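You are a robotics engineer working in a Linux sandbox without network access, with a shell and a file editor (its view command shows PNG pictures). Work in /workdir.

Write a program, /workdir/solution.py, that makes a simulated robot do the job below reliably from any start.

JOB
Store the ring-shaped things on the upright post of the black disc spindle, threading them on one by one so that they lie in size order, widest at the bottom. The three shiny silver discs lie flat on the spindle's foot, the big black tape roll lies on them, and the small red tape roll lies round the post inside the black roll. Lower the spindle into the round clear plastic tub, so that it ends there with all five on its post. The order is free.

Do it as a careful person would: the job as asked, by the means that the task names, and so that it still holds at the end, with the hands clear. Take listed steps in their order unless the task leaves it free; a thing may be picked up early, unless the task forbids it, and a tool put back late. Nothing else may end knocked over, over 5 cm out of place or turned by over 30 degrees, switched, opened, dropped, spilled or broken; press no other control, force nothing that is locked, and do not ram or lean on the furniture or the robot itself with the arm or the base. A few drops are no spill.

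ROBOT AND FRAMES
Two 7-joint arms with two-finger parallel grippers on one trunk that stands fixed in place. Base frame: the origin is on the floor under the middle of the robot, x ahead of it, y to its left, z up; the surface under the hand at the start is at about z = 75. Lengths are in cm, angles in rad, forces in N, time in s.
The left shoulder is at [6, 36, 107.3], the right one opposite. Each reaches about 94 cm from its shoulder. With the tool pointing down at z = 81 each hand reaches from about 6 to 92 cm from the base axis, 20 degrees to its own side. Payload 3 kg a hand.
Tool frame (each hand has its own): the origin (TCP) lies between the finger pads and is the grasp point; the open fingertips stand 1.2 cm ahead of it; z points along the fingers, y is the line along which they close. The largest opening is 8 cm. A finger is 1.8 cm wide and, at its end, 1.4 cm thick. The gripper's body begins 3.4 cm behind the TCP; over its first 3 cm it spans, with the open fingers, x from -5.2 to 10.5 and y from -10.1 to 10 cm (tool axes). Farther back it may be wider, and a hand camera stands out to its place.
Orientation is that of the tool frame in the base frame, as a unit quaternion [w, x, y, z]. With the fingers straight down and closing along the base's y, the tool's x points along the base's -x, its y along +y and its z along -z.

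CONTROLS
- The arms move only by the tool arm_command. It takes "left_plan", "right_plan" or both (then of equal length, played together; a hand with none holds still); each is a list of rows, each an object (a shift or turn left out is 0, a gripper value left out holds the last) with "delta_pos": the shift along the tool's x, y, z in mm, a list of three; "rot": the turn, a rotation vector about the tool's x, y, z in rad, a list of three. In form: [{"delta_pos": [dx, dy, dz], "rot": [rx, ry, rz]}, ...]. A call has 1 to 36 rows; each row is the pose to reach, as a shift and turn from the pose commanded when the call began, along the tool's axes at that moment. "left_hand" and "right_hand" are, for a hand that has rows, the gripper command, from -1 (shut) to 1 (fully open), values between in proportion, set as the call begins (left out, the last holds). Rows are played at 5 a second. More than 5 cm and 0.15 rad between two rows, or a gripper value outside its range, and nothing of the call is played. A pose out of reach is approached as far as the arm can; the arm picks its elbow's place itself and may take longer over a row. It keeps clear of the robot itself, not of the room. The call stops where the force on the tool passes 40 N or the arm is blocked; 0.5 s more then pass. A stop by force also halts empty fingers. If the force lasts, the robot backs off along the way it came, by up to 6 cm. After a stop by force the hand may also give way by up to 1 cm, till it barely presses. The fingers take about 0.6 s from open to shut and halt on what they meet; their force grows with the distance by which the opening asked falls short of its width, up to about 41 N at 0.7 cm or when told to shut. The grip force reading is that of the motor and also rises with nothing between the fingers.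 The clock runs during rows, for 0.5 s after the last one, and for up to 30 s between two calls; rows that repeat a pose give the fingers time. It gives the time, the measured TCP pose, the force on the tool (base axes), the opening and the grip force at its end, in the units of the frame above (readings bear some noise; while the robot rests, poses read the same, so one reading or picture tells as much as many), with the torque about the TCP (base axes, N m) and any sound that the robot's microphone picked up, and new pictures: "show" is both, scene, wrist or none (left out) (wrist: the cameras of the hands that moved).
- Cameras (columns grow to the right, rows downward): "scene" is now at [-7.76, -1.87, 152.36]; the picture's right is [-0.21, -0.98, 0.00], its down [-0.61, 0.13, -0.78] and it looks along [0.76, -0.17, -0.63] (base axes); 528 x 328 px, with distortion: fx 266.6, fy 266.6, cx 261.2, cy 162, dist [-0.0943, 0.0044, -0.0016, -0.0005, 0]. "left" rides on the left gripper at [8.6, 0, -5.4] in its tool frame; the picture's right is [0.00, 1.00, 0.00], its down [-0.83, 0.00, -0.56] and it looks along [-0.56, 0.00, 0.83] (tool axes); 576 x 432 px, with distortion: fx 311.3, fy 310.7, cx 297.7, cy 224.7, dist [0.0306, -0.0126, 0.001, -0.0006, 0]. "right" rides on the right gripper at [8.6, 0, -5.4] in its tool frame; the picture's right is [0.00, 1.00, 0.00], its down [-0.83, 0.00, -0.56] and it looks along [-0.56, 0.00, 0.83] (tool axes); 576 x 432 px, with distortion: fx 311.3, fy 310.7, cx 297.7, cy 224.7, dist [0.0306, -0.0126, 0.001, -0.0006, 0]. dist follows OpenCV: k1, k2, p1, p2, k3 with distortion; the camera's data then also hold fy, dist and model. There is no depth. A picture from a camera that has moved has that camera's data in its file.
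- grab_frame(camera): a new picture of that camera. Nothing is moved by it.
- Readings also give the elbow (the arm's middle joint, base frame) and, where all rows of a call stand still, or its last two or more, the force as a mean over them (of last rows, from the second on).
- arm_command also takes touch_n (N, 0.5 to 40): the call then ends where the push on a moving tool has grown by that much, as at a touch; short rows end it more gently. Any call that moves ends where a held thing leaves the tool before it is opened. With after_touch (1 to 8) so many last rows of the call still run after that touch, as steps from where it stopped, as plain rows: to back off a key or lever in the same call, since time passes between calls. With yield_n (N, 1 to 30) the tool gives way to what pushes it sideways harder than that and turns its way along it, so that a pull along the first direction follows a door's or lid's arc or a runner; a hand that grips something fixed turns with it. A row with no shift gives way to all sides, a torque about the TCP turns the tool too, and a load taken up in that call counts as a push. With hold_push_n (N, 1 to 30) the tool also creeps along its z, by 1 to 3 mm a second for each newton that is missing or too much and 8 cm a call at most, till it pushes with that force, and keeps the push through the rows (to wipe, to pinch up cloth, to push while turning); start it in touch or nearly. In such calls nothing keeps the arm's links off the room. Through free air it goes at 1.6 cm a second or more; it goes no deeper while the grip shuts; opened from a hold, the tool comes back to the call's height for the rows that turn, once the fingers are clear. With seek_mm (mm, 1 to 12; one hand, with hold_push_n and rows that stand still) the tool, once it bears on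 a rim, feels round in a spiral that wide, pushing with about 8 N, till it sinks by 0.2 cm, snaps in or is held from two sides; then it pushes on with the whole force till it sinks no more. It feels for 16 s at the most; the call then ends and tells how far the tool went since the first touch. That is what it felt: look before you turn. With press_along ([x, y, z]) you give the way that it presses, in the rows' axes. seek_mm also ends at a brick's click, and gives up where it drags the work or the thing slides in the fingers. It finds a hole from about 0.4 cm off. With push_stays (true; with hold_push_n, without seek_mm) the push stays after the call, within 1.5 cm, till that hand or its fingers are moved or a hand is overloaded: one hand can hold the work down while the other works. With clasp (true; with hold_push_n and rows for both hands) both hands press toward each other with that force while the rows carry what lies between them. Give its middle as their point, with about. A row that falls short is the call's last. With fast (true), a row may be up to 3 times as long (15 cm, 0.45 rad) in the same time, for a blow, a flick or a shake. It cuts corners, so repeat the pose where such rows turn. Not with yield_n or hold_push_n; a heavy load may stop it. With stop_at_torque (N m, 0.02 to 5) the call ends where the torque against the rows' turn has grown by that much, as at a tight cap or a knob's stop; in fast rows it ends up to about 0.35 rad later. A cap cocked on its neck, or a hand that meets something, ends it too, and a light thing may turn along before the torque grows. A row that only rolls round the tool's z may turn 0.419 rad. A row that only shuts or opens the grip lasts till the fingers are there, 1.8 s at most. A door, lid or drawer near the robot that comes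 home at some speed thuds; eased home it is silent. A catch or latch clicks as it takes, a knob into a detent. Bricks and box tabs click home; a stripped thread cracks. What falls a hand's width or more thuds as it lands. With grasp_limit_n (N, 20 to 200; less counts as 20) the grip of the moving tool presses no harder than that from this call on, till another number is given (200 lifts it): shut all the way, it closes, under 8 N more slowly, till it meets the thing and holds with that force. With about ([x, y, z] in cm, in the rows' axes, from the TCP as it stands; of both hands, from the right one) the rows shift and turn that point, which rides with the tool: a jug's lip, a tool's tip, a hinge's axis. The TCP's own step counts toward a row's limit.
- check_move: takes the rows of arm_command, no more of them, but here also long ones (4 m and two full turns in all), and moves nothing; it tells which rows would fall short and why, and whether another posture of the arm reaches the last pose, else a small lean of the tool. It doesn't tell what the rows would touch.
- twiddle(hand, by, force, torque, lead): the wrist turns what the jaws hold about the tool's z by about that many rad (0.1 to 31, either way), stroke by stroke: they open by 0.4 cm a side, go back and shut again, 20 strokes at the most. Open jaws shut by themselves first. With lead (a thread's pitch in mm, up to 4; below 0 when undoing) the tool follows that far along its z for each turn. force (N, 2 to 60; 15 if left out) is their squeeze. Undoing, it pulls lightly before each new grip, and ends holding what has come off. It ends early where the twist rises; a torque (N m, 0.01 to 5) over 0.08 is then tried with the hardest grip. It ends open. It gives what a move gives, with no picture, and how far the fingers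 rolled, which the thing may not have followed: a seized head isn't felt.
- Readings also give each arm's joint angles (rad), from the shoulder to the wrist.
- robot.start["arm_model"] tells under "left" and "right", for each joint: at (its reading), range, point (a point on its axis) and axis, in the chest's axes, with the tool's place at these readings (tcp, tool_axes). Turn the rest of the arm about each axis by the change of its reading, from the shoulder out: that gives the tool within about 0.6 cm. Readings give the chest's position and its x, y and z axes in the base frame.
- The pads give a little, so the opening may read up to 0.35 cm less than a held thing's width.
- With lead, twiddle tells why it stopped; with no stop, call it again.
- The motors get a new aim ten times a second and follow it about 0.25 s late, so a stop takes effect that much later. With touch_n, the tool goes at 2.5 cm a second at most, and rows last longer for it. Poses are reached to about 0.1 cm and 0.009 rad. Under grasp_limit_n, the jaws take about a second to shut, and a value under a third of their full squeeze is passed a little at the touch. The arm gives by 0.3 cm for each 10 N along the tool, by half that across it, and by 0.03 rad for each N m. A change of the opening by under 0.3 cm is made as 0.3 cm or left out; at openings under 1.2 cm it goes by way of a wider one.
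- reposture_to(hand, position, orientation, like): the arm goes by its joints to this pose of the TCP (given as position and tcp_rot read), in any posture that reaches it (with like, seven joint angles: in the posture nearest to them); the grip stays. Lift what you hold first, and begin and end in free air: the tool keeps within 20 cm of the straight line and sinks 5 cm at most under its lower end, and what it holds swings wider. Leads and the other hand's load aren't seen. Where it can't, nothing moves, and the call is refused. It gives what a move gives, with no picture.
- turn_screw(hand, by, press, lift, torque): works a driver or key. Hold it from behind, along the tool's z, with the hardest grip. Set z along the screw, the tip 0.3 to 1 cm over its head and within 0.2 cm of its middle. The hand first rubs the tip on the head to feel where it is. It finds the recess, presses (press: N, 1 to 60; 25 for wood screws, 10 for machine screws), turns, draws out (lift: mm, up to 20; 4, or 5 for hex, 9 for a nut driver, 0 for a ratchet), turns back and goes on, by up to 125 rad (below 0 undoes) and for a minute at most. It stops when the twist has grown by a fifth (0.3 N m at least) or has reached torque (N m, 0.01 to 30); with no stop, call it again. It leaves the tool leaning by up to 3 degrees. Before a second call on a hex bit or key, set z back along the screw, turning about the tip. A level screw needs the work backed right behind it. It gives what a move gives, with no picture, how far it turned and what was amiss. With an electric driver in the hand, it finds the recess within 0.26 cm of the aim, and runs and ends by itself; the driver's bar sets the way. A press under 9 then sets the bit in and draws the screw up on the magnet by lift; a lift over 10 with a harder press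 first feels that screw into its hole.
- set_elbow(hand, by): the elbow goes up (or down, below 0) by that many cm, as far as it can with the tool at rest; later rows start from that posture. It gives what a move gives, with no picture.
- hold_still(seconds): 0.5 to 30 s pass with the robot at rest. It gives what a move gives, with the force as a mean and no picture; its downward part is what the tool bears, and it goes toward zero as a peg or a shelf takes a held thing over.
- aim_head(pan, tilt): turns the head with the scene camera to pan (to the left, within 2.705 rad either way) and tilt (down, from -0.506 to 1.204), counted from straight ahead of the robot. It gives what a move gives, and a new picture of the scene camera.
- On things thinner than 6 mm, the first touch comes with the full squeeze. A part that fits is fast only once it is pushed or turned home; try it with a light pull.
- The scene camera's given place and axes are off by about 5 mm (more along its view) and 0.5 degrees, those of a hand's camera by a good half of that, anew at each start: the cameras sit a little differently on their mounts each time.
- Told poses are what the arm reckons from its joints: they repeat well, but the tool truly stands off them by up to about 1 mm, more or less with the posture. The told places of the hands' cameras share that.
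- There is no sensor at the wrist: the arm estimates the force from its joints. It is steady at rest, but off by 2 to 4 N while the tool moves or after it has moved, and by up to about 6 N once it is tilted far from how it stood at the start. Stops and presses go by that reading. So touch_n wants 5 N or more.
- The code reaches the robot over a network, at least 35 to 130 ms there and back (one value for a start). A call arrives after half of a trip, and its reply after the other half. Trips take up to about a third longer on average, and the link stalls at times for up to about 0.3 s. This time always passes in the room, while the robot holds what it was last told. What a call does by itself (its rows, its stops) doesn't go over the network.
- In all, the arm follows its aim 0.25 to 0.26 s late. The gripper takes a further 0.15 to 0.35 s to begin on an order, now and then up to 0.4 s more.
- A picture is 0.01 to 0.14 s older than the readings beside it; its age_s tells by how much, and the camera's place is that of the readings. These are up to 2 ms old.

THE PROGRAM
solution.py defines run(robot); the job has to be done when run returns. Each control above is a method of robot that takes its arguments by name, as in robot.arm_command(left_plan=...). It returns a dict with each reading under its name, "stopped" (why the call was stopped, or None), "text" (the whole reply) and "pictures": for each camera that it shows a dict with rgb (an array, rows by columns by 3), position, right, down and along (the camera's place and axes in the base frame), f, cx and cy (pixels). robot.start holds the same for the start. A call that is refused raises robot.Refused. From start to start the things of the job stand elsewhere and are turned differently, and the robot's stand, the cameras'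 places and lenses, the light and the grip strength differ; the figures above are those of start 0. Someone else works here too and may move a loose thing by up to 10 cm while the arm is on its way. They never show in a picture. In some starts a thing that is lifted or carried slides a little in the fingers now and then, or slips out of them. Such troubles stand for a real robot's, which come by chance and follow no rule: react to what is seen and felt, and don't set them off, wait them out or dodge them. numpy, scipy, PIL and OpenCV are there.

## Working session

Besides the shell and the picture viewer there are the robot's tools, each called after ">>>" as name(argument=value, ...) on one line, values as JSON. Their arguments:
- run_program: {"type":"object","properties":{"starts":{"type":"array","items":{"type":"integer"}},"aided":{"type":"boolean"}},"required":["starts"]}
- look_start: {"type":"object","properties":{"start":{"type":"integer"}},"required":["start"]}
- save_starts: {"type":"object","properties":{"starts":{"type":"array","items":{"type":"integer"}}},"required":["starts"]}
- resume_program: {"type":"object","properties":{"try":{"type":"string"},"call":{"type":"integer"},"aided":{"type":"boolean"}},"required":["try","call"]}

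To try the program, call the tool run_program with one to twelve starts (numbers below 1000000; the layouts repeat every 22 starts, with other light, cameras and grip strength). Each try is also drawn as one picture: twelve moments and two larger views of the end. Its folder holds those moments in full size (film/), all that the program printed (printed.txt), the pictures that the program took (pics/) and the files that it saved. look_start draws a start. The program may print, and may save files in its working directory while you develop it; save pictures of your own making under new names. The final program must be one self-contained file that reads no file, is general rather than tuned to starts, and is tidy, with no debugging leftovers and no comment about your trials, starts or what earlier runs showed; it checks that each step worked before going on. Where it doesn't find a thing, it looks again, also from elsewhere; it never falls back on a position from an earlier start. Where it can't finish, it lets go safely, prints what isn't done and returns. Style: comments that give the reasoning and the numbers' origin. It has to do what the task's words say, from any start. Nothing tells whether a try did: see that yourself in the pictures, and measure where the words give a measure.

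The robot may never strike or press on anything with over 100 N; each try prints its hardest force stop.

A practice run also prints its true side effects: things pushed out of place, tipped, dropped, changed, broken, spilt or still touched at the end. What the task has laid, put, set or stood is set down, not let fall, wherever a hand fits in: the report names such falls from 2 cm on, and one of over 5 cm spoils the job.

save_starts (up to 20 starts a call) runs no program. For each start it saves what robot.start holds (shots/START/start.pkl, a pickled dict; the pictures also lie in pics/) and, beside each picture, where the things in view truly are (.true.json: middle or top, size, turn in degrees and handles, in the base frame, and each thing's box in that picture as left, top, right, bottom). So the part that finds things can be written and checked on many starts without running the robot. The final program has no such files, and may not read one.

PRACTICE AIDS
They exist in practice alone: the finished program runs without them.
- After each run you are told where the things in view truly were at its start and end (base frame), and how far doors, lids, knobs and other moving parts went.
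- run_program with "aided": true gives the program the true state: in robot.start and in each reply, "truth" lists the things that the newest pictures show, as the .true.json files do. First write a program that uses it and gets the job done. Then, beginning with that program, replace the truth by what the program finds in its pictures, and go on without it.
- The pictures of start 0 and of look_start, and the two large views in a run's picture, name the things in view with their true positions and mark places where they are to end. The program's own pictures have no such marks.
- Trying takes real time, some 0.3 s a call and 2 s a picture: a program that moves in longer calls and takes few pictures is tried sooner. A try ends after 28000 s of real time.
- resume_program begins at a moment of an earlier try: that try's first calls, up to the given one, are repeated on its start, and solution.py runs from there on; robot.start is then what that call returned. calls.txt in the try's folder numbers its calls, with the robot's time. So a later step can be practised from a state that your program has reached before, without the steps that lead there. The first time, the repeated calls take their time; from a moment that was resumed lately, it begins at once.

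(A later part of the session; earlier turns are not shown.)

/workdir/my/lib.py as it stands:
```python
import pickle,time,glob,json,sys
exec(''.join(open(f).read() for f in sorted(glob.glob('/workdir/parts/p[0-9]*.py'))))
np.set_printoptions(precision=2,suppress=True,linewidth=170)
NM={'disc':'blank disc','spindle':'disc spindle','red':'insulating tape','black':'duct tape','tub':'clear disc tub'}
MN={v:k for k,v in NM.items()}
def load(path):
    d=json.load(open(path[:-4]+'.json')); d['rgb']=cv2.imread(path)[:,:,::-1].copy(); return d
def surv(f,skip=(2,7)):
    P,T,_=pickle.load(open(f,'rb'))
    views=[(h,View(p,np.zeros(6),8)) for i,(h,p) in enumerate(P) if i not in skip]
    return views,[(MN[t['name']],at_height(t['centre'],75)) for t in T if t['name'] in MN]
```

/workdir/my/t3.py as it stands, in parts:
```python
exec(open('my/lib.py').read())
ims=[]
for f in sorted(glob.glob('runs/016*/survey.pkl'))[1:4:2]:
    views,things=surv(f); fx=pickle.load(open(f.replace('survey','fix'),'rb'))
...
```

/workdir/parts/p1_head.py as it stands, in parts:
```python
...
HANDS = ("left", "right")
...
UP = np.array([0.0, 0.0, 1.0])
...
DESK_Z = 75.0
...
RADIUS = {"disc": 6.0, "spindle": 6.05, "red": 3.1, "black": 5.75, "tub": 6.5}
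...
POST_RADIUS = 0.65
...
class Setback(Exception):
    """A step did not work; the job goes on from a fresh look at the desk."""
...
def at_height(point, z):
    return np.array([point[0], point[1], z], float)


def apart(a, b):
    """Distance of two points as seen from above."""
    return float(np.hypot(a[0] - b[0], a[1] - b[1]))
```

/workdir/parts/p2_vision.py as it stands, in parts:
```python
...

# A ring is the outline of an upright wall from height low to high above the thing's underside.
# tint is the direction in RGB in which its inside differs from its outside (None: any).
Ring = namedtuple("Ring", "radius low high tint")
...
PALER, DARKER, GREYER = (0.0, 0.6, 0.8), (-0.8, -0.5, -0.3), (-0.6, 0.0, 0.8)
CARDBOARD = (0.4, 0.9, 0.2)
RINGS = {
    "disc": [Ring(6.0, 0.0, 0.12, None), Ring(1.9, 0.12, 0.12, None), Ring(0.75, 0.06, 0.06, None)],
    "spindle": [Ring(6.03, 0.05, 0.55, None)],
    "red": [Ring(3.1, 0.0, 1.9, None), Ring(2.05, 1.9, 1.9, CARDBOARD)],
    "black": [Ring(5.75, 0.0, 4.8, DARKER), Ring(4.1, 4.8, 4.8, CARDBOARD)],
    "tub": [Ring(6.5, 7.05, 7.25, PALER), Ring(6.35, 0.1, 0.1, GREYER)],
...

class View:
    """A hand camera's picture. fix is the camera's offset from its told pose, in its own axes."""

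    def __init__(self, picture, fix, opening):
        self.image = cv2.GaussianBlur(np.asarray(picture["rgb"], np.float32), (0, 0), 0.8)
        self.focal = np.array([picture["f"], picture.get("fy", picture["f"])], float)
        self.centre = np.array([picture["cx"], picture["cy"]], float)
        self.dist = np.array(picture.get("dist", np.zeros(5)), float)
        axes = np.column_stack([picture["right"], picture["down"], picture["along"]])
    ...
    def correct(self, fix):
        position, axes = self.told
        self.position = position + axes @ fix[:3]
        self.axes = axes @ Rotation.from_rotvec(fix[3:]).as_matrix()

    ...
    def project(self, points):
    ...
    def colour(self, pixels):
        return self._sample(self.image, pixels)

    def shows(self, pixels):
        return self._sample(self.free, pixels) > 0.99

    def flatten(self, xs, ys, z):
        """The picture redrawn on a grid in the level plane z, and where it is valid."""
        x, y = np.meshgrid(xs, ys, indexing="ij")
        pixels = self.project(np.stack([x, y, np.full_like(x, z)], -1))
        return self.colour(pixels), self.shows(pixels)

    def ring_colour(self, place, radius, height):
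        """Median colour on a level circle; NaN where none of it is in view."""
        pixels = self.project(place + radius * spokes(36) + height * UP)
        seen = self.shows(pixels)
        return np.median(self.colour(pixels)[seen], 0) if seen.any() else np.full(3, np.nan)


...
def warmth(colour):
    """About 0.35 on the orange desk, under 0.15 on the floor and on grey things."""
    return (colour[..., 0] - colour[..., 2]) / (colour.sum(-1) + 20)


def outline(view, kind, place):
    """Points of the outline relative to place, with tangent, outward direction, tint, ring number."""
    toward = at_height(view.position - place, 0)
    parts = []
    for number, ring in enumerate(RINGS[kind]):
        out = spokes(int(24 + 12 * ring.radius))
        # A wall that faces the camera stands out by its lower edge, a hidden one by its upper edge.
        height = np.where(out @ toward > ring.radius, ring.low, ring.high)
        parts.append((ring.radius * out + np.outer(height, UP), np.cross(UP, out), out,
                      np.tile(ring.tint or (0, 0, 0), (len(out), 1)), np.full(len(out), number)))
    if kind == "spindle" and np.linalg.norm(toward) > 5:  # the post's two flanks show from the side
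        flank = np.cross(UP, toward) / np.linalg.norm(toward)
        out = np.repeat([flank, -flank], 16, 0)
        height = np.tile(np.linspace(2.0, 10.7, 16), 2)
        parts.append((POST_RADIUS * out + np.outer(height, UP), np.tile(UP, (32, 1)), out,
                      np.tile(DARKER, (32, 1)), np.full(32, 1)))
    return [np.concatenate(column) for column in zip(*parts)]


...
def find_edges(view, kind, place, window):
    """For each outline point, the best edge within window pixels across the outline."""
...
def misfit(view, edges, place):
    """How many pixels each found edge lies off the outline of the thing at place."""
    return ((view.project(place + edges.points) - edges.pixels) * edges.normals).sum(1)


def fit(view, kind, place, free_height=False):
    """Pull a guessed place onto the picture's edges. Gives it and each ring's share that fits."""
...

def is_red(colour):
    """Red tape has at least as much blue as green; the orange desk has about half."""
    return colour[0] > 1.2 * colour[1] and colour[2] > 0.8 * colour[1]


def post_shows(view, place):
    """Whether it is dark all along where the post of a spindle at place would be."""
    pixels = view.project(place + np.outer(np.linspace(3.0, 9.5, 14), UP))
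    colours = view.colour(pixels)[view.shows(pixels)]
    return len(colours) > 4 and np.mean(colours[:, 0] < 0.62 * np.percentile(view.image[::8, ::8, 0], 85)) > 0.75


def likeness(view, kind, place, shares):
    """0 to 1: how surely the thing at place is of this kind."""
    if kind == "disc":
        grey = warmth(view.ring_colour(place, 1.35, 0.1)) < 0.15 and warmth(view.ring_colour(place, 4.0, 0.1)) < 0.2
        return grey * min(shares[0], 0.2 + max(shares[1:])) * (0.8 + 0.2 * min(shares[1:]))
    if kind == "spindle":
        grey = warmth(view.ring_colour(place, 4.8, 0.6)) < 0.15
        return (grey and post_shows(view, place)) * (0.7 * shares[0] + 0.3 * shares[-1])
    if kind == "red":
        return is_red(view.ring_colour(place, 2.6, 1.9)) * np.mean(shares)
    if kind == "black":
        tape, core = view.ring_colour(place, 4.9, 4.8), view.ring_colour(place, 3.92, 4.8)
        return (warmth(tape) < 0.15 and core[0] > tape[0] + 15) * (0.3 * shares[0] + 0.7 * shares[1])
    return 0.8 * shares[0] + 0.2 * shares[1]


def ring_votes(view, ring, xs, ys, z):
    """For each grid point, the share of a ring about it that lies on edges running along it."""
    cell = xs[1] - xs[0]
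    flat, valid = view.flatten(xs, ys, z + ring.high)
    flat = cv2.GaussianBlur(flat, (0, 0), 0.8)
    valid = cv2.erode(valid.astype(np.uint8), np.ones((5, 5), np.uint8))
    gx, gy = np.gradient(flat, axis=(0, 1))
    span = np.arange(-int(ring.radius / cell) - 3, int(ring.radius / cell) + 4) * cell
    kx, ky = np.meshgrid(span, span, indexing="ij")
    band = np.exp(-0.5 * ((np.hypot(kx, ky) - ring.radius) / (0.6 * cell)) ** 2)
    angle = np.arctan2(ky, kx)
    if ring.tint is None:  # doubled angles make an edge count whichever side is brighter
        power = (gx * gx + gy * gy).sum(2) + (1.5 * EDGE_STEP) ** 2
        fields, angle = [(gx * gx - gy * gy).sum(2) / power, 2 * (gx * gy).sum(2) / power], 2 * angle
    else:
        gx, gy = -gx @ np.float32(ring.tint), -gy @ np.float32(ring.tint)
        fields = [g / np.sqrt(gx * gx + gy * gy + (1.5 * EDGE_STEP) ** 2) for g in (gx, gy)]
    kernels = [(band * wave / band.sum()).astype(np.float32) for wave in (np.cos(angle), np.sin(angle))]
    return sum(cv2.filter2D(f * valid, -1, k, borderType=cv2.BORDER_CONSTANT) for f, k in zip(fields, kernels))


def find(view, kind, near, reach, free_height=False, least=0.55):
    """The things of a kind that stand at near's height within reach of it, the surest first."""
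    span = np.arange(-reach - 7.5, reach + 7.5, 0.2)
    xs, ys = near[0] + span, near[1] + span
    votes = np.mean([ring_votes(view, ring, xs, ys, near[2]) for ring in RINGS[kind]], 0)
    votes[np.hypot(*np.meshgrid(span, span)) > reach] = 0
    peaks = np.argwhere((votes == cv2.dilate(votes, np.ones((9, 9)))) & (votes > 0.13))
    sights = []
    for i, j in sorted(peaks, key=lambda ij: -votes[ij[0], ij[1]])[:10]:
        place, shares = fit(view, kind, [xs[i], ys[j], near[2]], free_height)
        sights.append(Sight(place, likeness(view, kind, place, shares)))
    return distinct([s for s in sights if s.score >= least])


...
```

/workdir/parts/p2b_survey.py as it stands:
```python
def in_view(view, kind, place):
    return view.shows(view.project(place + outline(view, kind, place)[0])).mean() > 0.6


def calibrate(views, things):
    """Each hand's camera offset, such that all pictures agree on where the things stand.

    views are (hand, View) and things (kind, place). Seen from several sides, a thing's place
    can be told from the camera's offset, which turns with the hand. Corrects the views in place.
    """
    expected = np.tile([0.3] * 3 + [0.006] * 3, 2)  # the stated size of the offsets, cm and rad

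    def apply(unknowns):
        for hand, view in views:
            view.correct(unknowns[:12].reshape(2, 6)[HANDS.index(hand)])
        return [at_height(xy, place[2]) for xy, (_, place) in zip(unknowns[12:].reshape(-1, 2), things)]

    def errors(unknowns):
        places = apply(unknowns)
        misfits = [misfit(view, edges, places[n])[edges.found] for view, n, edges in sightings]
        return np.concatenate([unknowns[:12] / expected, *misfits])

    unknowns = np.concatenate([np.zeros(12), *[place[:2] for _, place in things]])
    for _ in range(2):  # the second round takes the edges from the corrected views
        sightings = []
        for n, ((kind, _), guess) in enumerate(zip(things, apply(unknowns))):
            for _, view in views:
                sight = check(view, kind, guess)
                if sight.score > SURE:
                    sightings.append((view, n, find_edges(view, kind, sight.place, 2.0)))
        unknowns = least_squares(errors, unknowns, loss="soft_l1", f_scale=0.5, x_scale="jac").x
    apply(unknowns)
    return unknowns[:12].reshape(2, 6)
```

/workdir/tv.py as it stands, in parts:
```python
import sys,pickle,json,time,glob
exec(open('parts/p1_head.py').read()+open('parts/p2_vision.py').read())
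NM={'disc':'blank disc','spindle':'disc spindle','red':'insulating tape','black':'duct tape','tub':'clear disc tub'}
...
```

View /workdir/my/a.png

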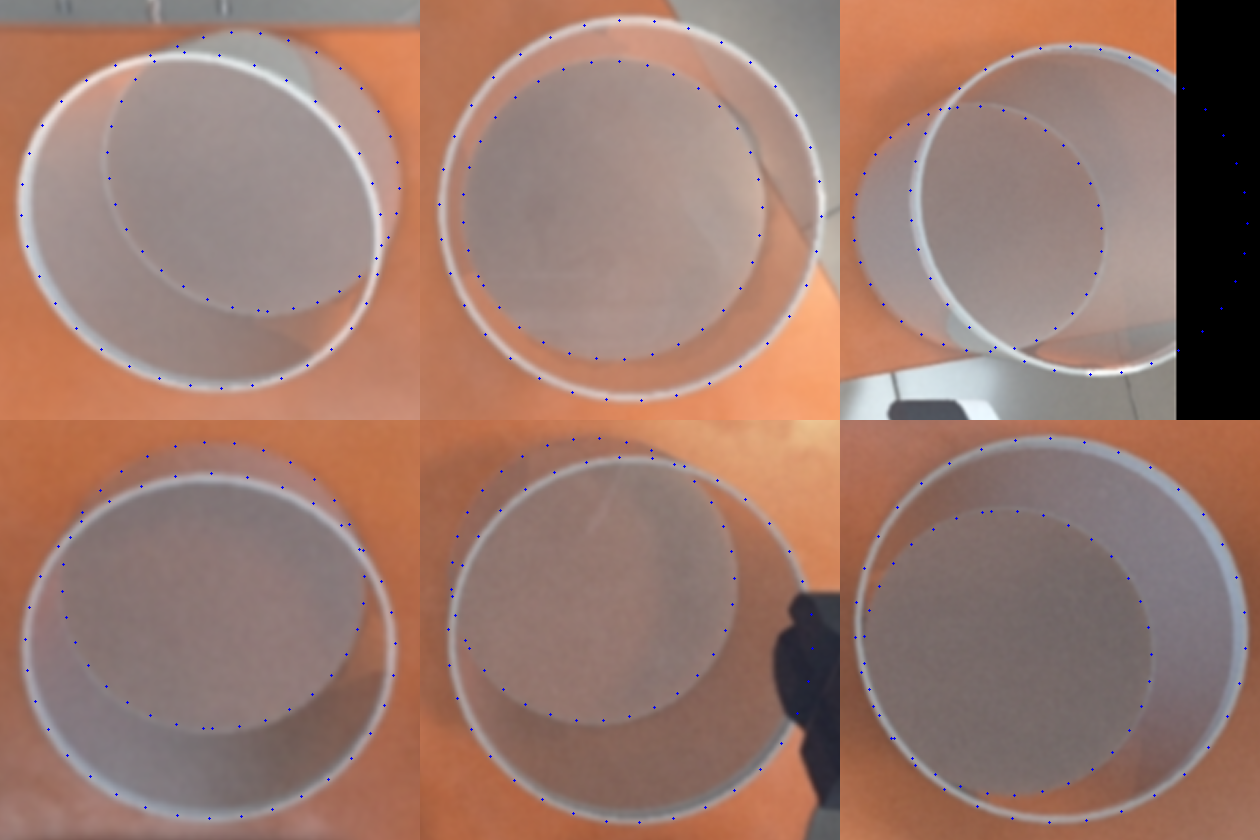

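```bash
cd /workdir && cat > my/t4.py <<'E'
exec(open('my/lib.py').read())
RINGS['tub']=[Ring(6.57,7.05,7.25,PALER),Ring(6.42,0.1,0.1,GREYER),Ring(6.25,7.25,7.05,tuple(-np.array(PALER)))]
RINGS['red'].append(Ring(1.73,1.9,1.9,tuple(-np.array(CARDBOARD))))
RINGS['black'].append(Ring(3.78,4.8,4.8,tuple(-np.array(CARDBOARD))))
D=[]
for f in sorted(glob.glob('runs/016*/survey.pkl')):
    views,things=surv(f); fx=pickle.load(open(f.replace('survey','fix'),'rb'))
    for h,v in views: v.correct(fx[HANDS.index(h)])
    D+=[(k,p,[v for h,v in views if in_view(v,k,p)]) for k,p in things]
for k in NM:
  for it in range(2):
    S=[];P=[]
    for kk,p,vs in D:
        if kk!=k: continue
        for v in vs:
            pl,sh=fit(v,k,p); S.append((len(P),v,find_edges(v,k,pl,2.0)))
        P.append(p)
    n=len(RINGS[k])
    def err(u):
        o=[u[:3*n]*3]
        for i,v,e in S:
            pl=P[i]+np.r_[u[3*n+2*i:3*n+2*i+2],0]; pts=e.points.copy()
            for r in range(n):
                m=e.ring==r; out=pts[m]*[1,1,0]/RINGS[k][r].radius; near=out@(v.position-P[i])>RINGS[k][r].radius
                pts[m]+=out*u[3*r]+np.outer(np.where(near,u[3*r+1],u[3*r+2]),UP)
            o.append(misfit(v,e._replace(points=pts),pl)[e.found])
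        return np.concatenate(o)
    r=least_squares(err,np.zeros(3*n+2*len(P)),loss='soft_l1',f_scale=0.3)
    RINGS[k]=[Ring(*(np.array(g[:3])+r.x[3*i:3*i+3]),g.tint) for i,g in enumerate(RINGS[k])]
  print(k,[np.array(g[:3]) for g in RINGS[k]],np.median(np.abs(r.fun)).round(2),np.percentile([fit(v,k,P[i])[1][:n] for i,v,e in S],[10,50],axis=0).T.ravel())
E
python my/t4.py
```

```text
disc [array([5.99, 0.03, 0.13]), array([1.9 , 0.13, 0.14]), array([ 0.75,  0.14, -0.02])] 0.17 [0.85 1.   0.87 1.   1.   1.  ]
spindle [array([6.04, 0.03, 0.47])] 0.24 [0.88 0.95]
red [array([ 3.09, -0.01,  1.92]), array([2.05, 1.92, 1.94]), array([1.71, 1.92, 1.92])] 0.19 [0.97 1.   1.   1.   1.   1.  ]
black [array([5.74, 0.03, 4.81]), array([4.11, 4.81, 4.83]), array([3.78, 4.87, 4.81])] 0.19 [0.77 0.86 1.   1.   0.88 1.  ]
tub [array([6.56, 7.  , 7.34]), array([6.44, 0.15, 0.41]), array([6.34, 7.44, 6.86])] 0.32 [0.95 1.   0.56 0.7  0.78 0.91]
```

```bash
cd /workdir && python - <<'E'
s=open('parts/p2_vision.py').read()
a=s.index('# A ring is the outline'); b=s.index('class View')
s=s[:a]+'''# A ring is the outline of a round wall. near and far are its heights above the thing's underside
# on the side toward the camera and on the other: a wall stands out by its lower edge in front and
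# by its upper edge behind. tint is the way in RGB in which the inside differs (zero: any way).
Ring = namedtuple("Ring", "radius near far tint")
Sight = namedtuple("Sight", "place score")  # a thing's place is the middle of its underside
ANY, PALER, DARKER = np.zeros(3), np.array([0.0, 0.6, 0.8]), np.array([-0.8, -0.5, -0.3])
GREYER, CARDBOARD = np.array([-0.6, 0.0, 0.8]), np.array([0.4, 0.9, 0.2])
RINGS = {
    "disc": [Ring(6.0, 0.02, 0.12, ANY), Ring(1.9, 0.13, 0.13, ANY), Ring(0.75, 0.12, 0.0, ANY)],
    "spindle": [Ring(6.04, 0.03, 0.5, ANY)],
    "post": [Ring(POST_RADIUS, 11.0, 11.0, ANY)],  # all that shows of a spindle under the black roll
    "red": [Ring(3.1, 0.0, 1.9, ANY), Ring(2.05, 1.9, 1.9, CARDBOARD)],
    "black": [Ring(5.75, 0.0, 4.8, DARKER), Ring(4.1, 4.8, 4.8, CARDBOARD), Ring(3.78, 4.8, 4.8, -CARDBOARD)],
    "tub": [Ring(6.55, 7.0, 7.3, PALER), Ring(6.33, 7.4, 6.9, -PALER), Ring(6.44, 0.15, 0.4, GREYER)],
}
EDGE_STEP = 2.5  # grey levels per pixel; weaker slopes are grain or shading
SURE = 0.62  # a thing in plain view scores about 0.9, chance patterns stay under 0.5


'''+s[b:]
s=s.replace('''        # A wall that faces the camera stands out by its lower edge, a hidden one by its upper edge.
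        height = np.where(out @ toward > ring.radius, ring.low, ring.high)''','''        height = np.where(out @ toward > ring.radius, ring.near, ring.far)''')
s=s.replace("np.tile(ring.tint or (0, 0, 0), (len(out), 1))","np.tile(ring.tint, (len(out), 1))")
s=s.replace('''    if kind == "spindle" and np.linalg.norm(toward) > 5:  # the post's two flanks show from the side''','''    if kind in ("spindle", "post") and np.linalg.norm(toward) > 4:  # the post's flanks show from aside''')
s=s.replace("np.linspace(2.0, 10.7, 16)",'np.linspace(2.0 if kind == "spindle" else 6.0, 10.7, 16)')
s=s.replace("z + ring.high","z + ring.far").replace("if ring.tint is None:","if not ring.tint.any():")
a=s.index('def is_red'); b=s.index('def ring_votes')
s=s[:a]+'''def post_shows(view, place):
    """Whether it is dark all along where the post of a spindle at place would be."""
    pixels = view.project(place + np.outer(np.linspace(4.0, 10.0, 14), UP))
    reds = view.colour(pixels)[view.shows(pixels), 0]
    return len(reds) > 4 and np.mean(reds < 0.62 * np.percentile(view.image[::8, ::8, 0], 85)) > 0.7


def check(view, kind, guess, free_height=False):
    """Fit a thing near the guess, and score from 0 to 1 how surely it is one of this kind."""
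    place, shares = fit(view, kind, guess, free_height)
    if kind == "disc":
        weights, plausible = (0.45, 0.3, 0.25), warmth(view.ring_colour(place, 1.35, 0.1)) < 0.15
    elif kind in ("spindle", "post"):
        weights, plausible = (0.7, 0.3)[:len(shares)], post_shows(view, place)
    elif kind == "red":
        red, green, _ = view.ring_colour(place, 2.6, 1.9)
        weights, plausible = (0.4, 0.6), red > 1.1 * green  # glare leaves no more of its colour
    elif kind == "black":
        weights, plausible = (0.2, 0.5, 0.3), warmth(view.ring_colour(place, 4.9, 4.8)) < 0.15
    else:
        weights, plausible = (0.45, 0.4, 0.15), True
    return Sight(place, plausible * np.average(shares, weights=weights))


'''+s[b:]
a=s.index('def find(')
s=s[:a]+'''def find(view, kind, near, reach, free_height=False):
    """The things of a kind that stand at near's height within reach of it, the surest first."""
    span = np.arange(-reach - 7.5, reach + 7.5, 0.2)
    xs, ys = near[0] + span, near[1] + span
    votes = np.mean([ring_votes(view, ring, xs, ys, near[2]) for ring in RINGS[kind]], 0)
    votes[np.hypot(*np.meshgrid(span, span)) > reach] = 0
    peaks = np.argwhere((votes == cv2.dilate(votes, np.ones((9, 9)))) & (votes > 0.13))
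    peaks = sorted(peaks, key=lambda ij: -votes[ij[0], ij[1]])[:10]
    return distinct([check(view, kind, [xs[i], ys[j], near[2]], free_height) for i, j in peaks])


def distinct(sights):
    """The sure sights, the surest first, without repeats."""
    kept = []
    for sight in sorted(sights, key=lambda s: -s.score):
        if sight.score > SURE and all(apart(sight.place, other.place) > 2.5 for other in kept):
            kept.append(sight)
    return kept

'''
open('parts/p2_vision.py','w').write(s)
s=open('parts/p2b_survey.py').read()
s=s.replace("np.tile([0.3] * 3 + [0.006] * 3, 2)","np.tile([0.3, 0.3, 0.6, 0.006, 0.006, 0.006], 2)")
s=s.replace('''def calibrate(''','''def find_in_all(views, kind, near, reach):
    """Like find, but scored over all views that show the place: chance patterns suit only one."""
    sights = []
    for place, _ in distinct([sight for view in views for sight in find(view, kind, near, reach)]):
        # The height is left free because a camera may sit 1 cm off along its view.
        scores = [check(view, kind, place, True).score for view in views if in_view(view, kind, place)]
        sights.append(Sight(place, np.mean(scores + [SURE])))
    return distinct(sights)


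def calibrate(''')
s+='''

def desk_edge(views):
    """The desk's front edge as a function x(y): where the grey floor first gives way to orange."""
    xs, ys = np.arange(25.0, 75.0, 0.1), np.arange(-50.0, 50.0, 1.0)
    points = []
    for view in views:
        flat, valid = view.flatten(xs, ys, DESK_Z)
        for y, warm, shown in zip(ys, warmth(flat).T, valid.T):
            first = np.argmax(shown & (warm > 0.17))
            # From in front of the edge, the desk's front face would pass for its top.
            if first > 20 and shown[first - 20:first].all() and xs[first] < view.position[0]:
                points.append((y, xs[first]))
    if len(points) < 30:
        raise Setback("the desk's edge was not found")
    y, x = np.transpose(points)
    line = np.poly1d([np.percentile(x, 30)])  # things that cover the edge only make it seem farther
    for tolerance in (3.0, 1.5, 0.7, 0.3):
        near = np.abs(x - line(y)) <= max(tolerance, np.percentile(np.abs(x - line(y)), 25))
        line = np.poly1d(np.polyfit(y[near], x[near], 1))
    return line


def covered_spots(views):
    """Points of the desk's plane at which no view shows bare desk."""
    xs, ys = np.arange(35.0, 100.0, 1.0), np.arange(-70.0, 70.0, 1.0)
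    seen, bare = 0, False
    for view in views:
        flat, valid = view.flatten(xs, ys, DESK_Z)
        seen, bare = seen + valid, bare | (valid & (flat[..., 0] > 1.12 * flat[..., 1] + 10))
    covered = cv2.morphologyEx(((seen > 0) & ~bare).astype(np.uint8), cv2.MORPH_OPEN, np.ones((3, 3)))
    return np.argwhere(covered) + [xs[0], ys[0]]

'''
open('parts/p2b_survey.py','w').write(s)
E
cat > my/t5.py <<'E'
exec(open('my/lib.py').read())
ims=[]
for f in sorted(glob.glob('runs/016*/survey.pkl')):
    views,things=surv(f); V=[v for h,v in views]; t=time.time(); got=[]; o=''
    for k in NM:
        S=find_in_all(V,k,np.array([62,0,75.]),62)
        o+=f' {k}:'+','.join(f"{s.score:.2f}"+('' if min(apart(s.place,p) for kk,p in things if kk==k)<1.5 else f'!{s.place[:2].round()}') for s in S)
        got+=[(k,s.place) for s in S[:3 if k=='disc' else 1]]
    calibrate(views,got); e=desk_edge(V); C=covered_spots(V)
    print(o,'edge',e(np.array([-20,20])),round(time.time()-t,1))
    im=np.full((70*3,140*3,3),255,np.uint8)
    for x,y in C: cv2.circle(im,(int((70-y)*3),int((102-x)*3)),2,(0,0,0),-1)
    for k,p in got: cv2.circle(im,(int((70-p[1])*3),int((102-p[0])*3)),int(RADIUS[k]*3),(0,0,255),1)
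    ims.append(im)
cv2.imwrite('my/a.png',np.vstack([np.hstack(ims[:3]),np.hstack(ims[3:6])]))
E
python my/t5.py
```

```text
 disc:0.89,0.85,0.71 spindle:0.88 red: black:0.91 tub:0.84 edge [42.82 42.38] 34.1
 disc:0.95,0.92,0.92 spindle: red:0.90 black:0.88 tub:0.85 edge [52.99 52.93] 30.8
 disc:0.80,0.80,0.70 spindle:0.71 red: black:0.88 tub:0.84 edge [47.88 47.91] 31.6
 disc:0.71 spindle: red:0.70 black:0.80 tub:0.84 edge [48.06 48.07] 31.9
 disc:0.89,0.88,0.71 spindle:0.70 red: black:0.89 tub:0.81 edge [47.81 47.87] 39.9
 disc:0.93,0.90,0.85 spindle:0.89 red:0.85 black:0.84 tub:0.85 edge [52.96 52.88] 31.1
```

View /workdir/my/a.png

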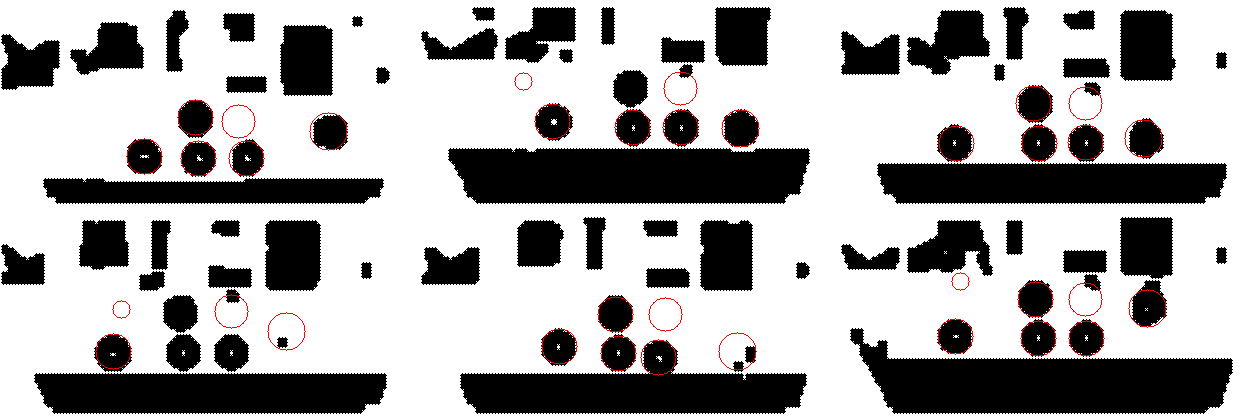

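```bash
cd /workdir && python - <<'E'
s=open('parts/p2b_survey.py').read()
a=s.index('def find_in_all'); b=s.index('def calibrate')
s=s[:a]+'''def find_in_all(views, kind):
    """The things of a kind on the desk, scored over all views: a chance pattern suits only one."""
    finds = [find(view, kind, at_height(view.position, DESK_Z), 40.0) for view in views]
    sights = []
    for place, _ in distinct(sum(finds, [])):
        scores = [max([s.score for s in found if apart(s.place, place) < 2.5], default=0) for found in finds]
        misses = sum(score == 0 and in_view(view, kind, place) for score, view in zip(scores, views))
        sights.append(Sight(place, sum(scores) - 0.3 * misses))
    return distinct(sights)


'''+s[b:]
open('parts/p2b_survey.py','w').write(s)
E
sed -i 's/find_in_all(V,k,np.array(\[62,0,75.\]),62)/find_in_all(V,k)/' my/t5.py; python my/t5.py
```

```text
 disc:2.39,1.34 spindle:0.86 red:1.17 black:3.30 tub:2.54 edge [42.87 42.79] 24.7
 disc:5.79,4.00,3.56 spindle:5.22 red:1.66 black:2.89 tub:2.75 edge [52.99 52.93] 22.1
 disc:4.65,3.88,2.75 spindle:3.16 red:2.99 black:3.40 tub: edge [47.88 47.9 ] 19.5
 disc:3.34,2.86,2.41 spindle:2.98 red:2.99 black:0.87 tub: edge [48.03 48.04] 24.3
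 disc:4.66,4.56,3.98 spindle:4.61 red:4.00 black:3.68 tub:1.58 edge [47.81 47.87] 26.0
 disc:5.43,5.22,1.31 spindle:3.15 red:1.69 black:2.23 tub:1.17 edge [52.96 52.88] 24.5
```

```bash
cd /workdir && python - <<'E'
s=open('parts/p2b_survey.py').read()
s=s.replace('''    finds = [find(view, kind, at_height(view.position, DESK_Z), 40.0) for view in views]
''','''    # The height is left free, as a camera that is not yet calibrated may sit 1 cm off along its view.
    finds = [find(view, kind, at_height(view.position, DESK_Z), 40.0, True) for view in views]
''').replace("Sight(place, sum(scores)","Sight(at_height(place, DESK_Z), sum(scores)")
s=s.replace('''                sight = check(view, kind, guess)
                if sight.score > SURE:
''','''                for sight in find(view, kind, guess, 2.5, True)[:1] if in_view(view, kind, guess) else []:
''')
open('parts/p2b_survey.py','w').write(s)
E
python my/t5.py; cat > my/t6.py <<'E'
exec(open('my/lib.py').read())
for f in sorted(glob.glob('runs/016*/survey.pkl')):
    views,things=surv(f)
    for k,p in things:
        for i,(h,v) in enumerate(views):
            if in_view(v,k,p):
                S=find(v,k,p,3,True)
                if not S or S[0].score<0.75: print(f[10:18],i,k,p,S[:1],fit(v,k,p,True))
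E
python my/t6.py | sed 's/np.float64//g' | cut -c1-220
```

```text
 disc:3.81,3.79,3.63 spindle:4.64,0.87![49.  4.],0.70![50. 23.] red:2.97 black:4.68 tub:2.71 edge [42.87 42.81] 27.7
 disc:6.00,4.00,3.99 spindle:5.63,2.80![62. 25.],1.24![60. -1.],0.80![ 59. -17.] red:1.66 black:2.88 tub:2.80 edge [52.99 52.92] 21.2
 disc:4.68,3.96,2.98 spindle:4.68,1.86![54.  4.],1.10![54. 31.],0.82![ 54. -12.] red:2.99 black:3.68 tub:2.76 edge [47.88 47.89] 19.3
 disc:4.50,3.47,2.91 spindle:3.70,1.10![55. 32.] red:2.99 black:4.93 tub:3.47 edge [48.05 48.09] 19.0
 disc:4.70,4.53,3.98 spindle:4.66,1.87![54.  4.],1.82![56. 24.],1.79![ 53. -10.] red:4.00 black:3.66 tub:1.82 edge [47.82 47.88] 18.5
 disc:6.00,5.67,2.96 spindle:3.84,1.80![ 59. -12.],1.21![60.  4.],1.08![60. 32.] red:1.69 black:3.29 tub:2.78 edge [52.96 52.88] 18.3
tart101/ 1 red [75.2 35.6 75. ] [] (array([75.26, 35.82, 74.72]), [(1.0), (1.0)])
tart102/ 7 disc [54.5  4.  75. ] [Sight(place=array([54.25,  4.07, 75.24]), score=(0.7335597826086957))] (array([54.25,  4.07, 75.24]), [(0.45138888888888895), (0.9347826086956522), (1.0)])
tart104/ 7 disc [54.5  4.  75. ] [Sight(place=array([54.19,  4.01, 75.08]), score=(0.7455528846153846))] (array([54.19,  4.01, 75.08]), [(0.46875000000000006), (0.9230769230769231), (1.0)])
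tart105/ 1 red [78.2 29.6 75. ] [] (array([78.45, 29.68, 74.3 ]), [(0.9836065573770492), (0.6875)])
```

```bash
cd /workdir && cat > my/t6.py <<'E'
exec(open('my/lib.py').read())
R={'spindle':[],'disc':[],'red':[],'hole':[],'hub':[],'black':[],'foot':[]}
for f in sorted(glob.glob('runs/016*/survey.pkl')):
    views,things=surv(f); fx=pickle.load(open(f.replace('survey','fix'),'rb'))
    for h,v in views: v.correct(fx[HANDS.index(h)])
    for k,p in things:
        for i,(h,v) in enumerate(views):
            if in_view(v,k,p):
                pl,_=fit(v,k,p)
                if k in('spindle','disc'):
                    px=v.project(pl+np.outer(np.linspace(4,10,14),UP)); c=v.colour(px)[v.shows(px)]
                    if len(c)>4: R[k].append(np.percentile(c[:,1],70)/np.percentile(v.image[::8,::8,0],85))
                    R['hole' if k=='disc' else 'foot'].append(warmth(v.ring_colour(pl,0.3,0)))
                if k=='disc': R['hub'].append(warmth(v.ring_colour(pl,1.35,0.1)))
                if k=='red':
                    c=v.ring_colour(pl,2.6,1.9); R[k].append(c[0]/c[1])
                    if not find(v,k,p,3,True): print(c,check(v,k,p),[ring_votes(v,r,p[0]+np.arange(-9,9,.2),p[1]+np.arange(-9,9,.2),75)[40:50,40:50].max() for r in RINGS[k]])
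                if k=='black': R[k].append(warmth(v.ring_colour(pl,4.9,4.8)))
for k in R: print(k,np.percentile(R[k],[0,5,50,95,100]))
E
python my/t6.py
```

```text
[211.48 133.89 143.2 ] Sight(place=array([75.2 , 35.65, 75.  ]), score=np.float64(1.0)) [np.float32(0.8676164), np.float32(0.1577907)]
[252.19 175.33 176.5 ] Sight(place=array([77.99, 29.59, 75.  ]), score=np.float64(0.8559426229508197)) [np.float32(0.8579829), np.float32(-0.0048525035)]
spindle [0.18 0.19 0.23 0.3  0.36]
disc [0.27 0.41 0.58 1.13 1.29]
red [1.44 1.57 2.17 2.5  2.53]
hole [0.11 0.15 0.25 0.29 0.31]
hub [-0.13 -0.08 -0.05 -0.01  0.03]
black [-0.1  -0.09 -0.06 -0.03 -0.03]
foot [-0.22 -0.19 -0.14 -0.07 -0.04]
```

```bash
cd /workdir && python - <<'E'
s=open('parts/p2_vision.py').read()
s=s.replace('''    votes = np.mean([ring_votes(view, ring, xs, ys, near[2]) for ring in RINGS[kind]], 0)
''','''    votes = np.mean([ring_votes(view, ring, xs, ys, near[2]).clip(0) ** 2 for ring in RINGS[kind]], 0) ** 0.5
''').replace("(votes > 0.13)","(votes > 0.16)")
a=s.index('def post_shows'); b=s.index('def check')
s=s[:a]+'''def post_shows(view, place):
    """Whether it is dark along a post at place, and no desk shows there as through a disc's hole."""
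    pixels = view.project(place + np.outer(np.linspace(4.0, 10.0, 14), UP))
    greens = view.colour(pixels)[view.shows(pixels), 1]
    dark = greens < 0.5 * np.percentile(view.image[::8, ::8, 0], 85)  # the post has about 0.25
    return len(dark) > 4 and dark.mean() > 0.7 and not warmth(view.ring_colour(place, 0.3, 0.0)) > 0.06


'''+s[b:]
open('parts/p2_vision.py','w').write(s)
E
python my/t5.py
```

```text
 disc:3.81,3.80,3.63 spindle:4.64 red:2.97 black:3.95 tub:2.68 edge [42.87 42.81] 23.8
 disc:6.00,4.00,3.99 spindle:5.63 red:2.96 black:2.88 tub:2.79 edge [52.99 52.93] 24.0
 disc:4.67,3.96,2.98 spindle:4.68 red:2.99 black:2.88 tub:2.76 edge [47.88 47.89] 18.6
 disc:3.87,3.47,2.91 spindle:3.70 red:2.99 black:4.93 tub:3.46 edge [48.05 48.09] 19.9
 disc:4.70,4.55,3.98 spindle:4.66 red:4.00 black:2.92 tub:1.82 edge [47.82 47.88] 18.9
 disc:6.00,5.67,2.96 spindle:3.84 red:2.80 black:2.43 tub:2.78 edge [52.96 52.88] 19.2
```

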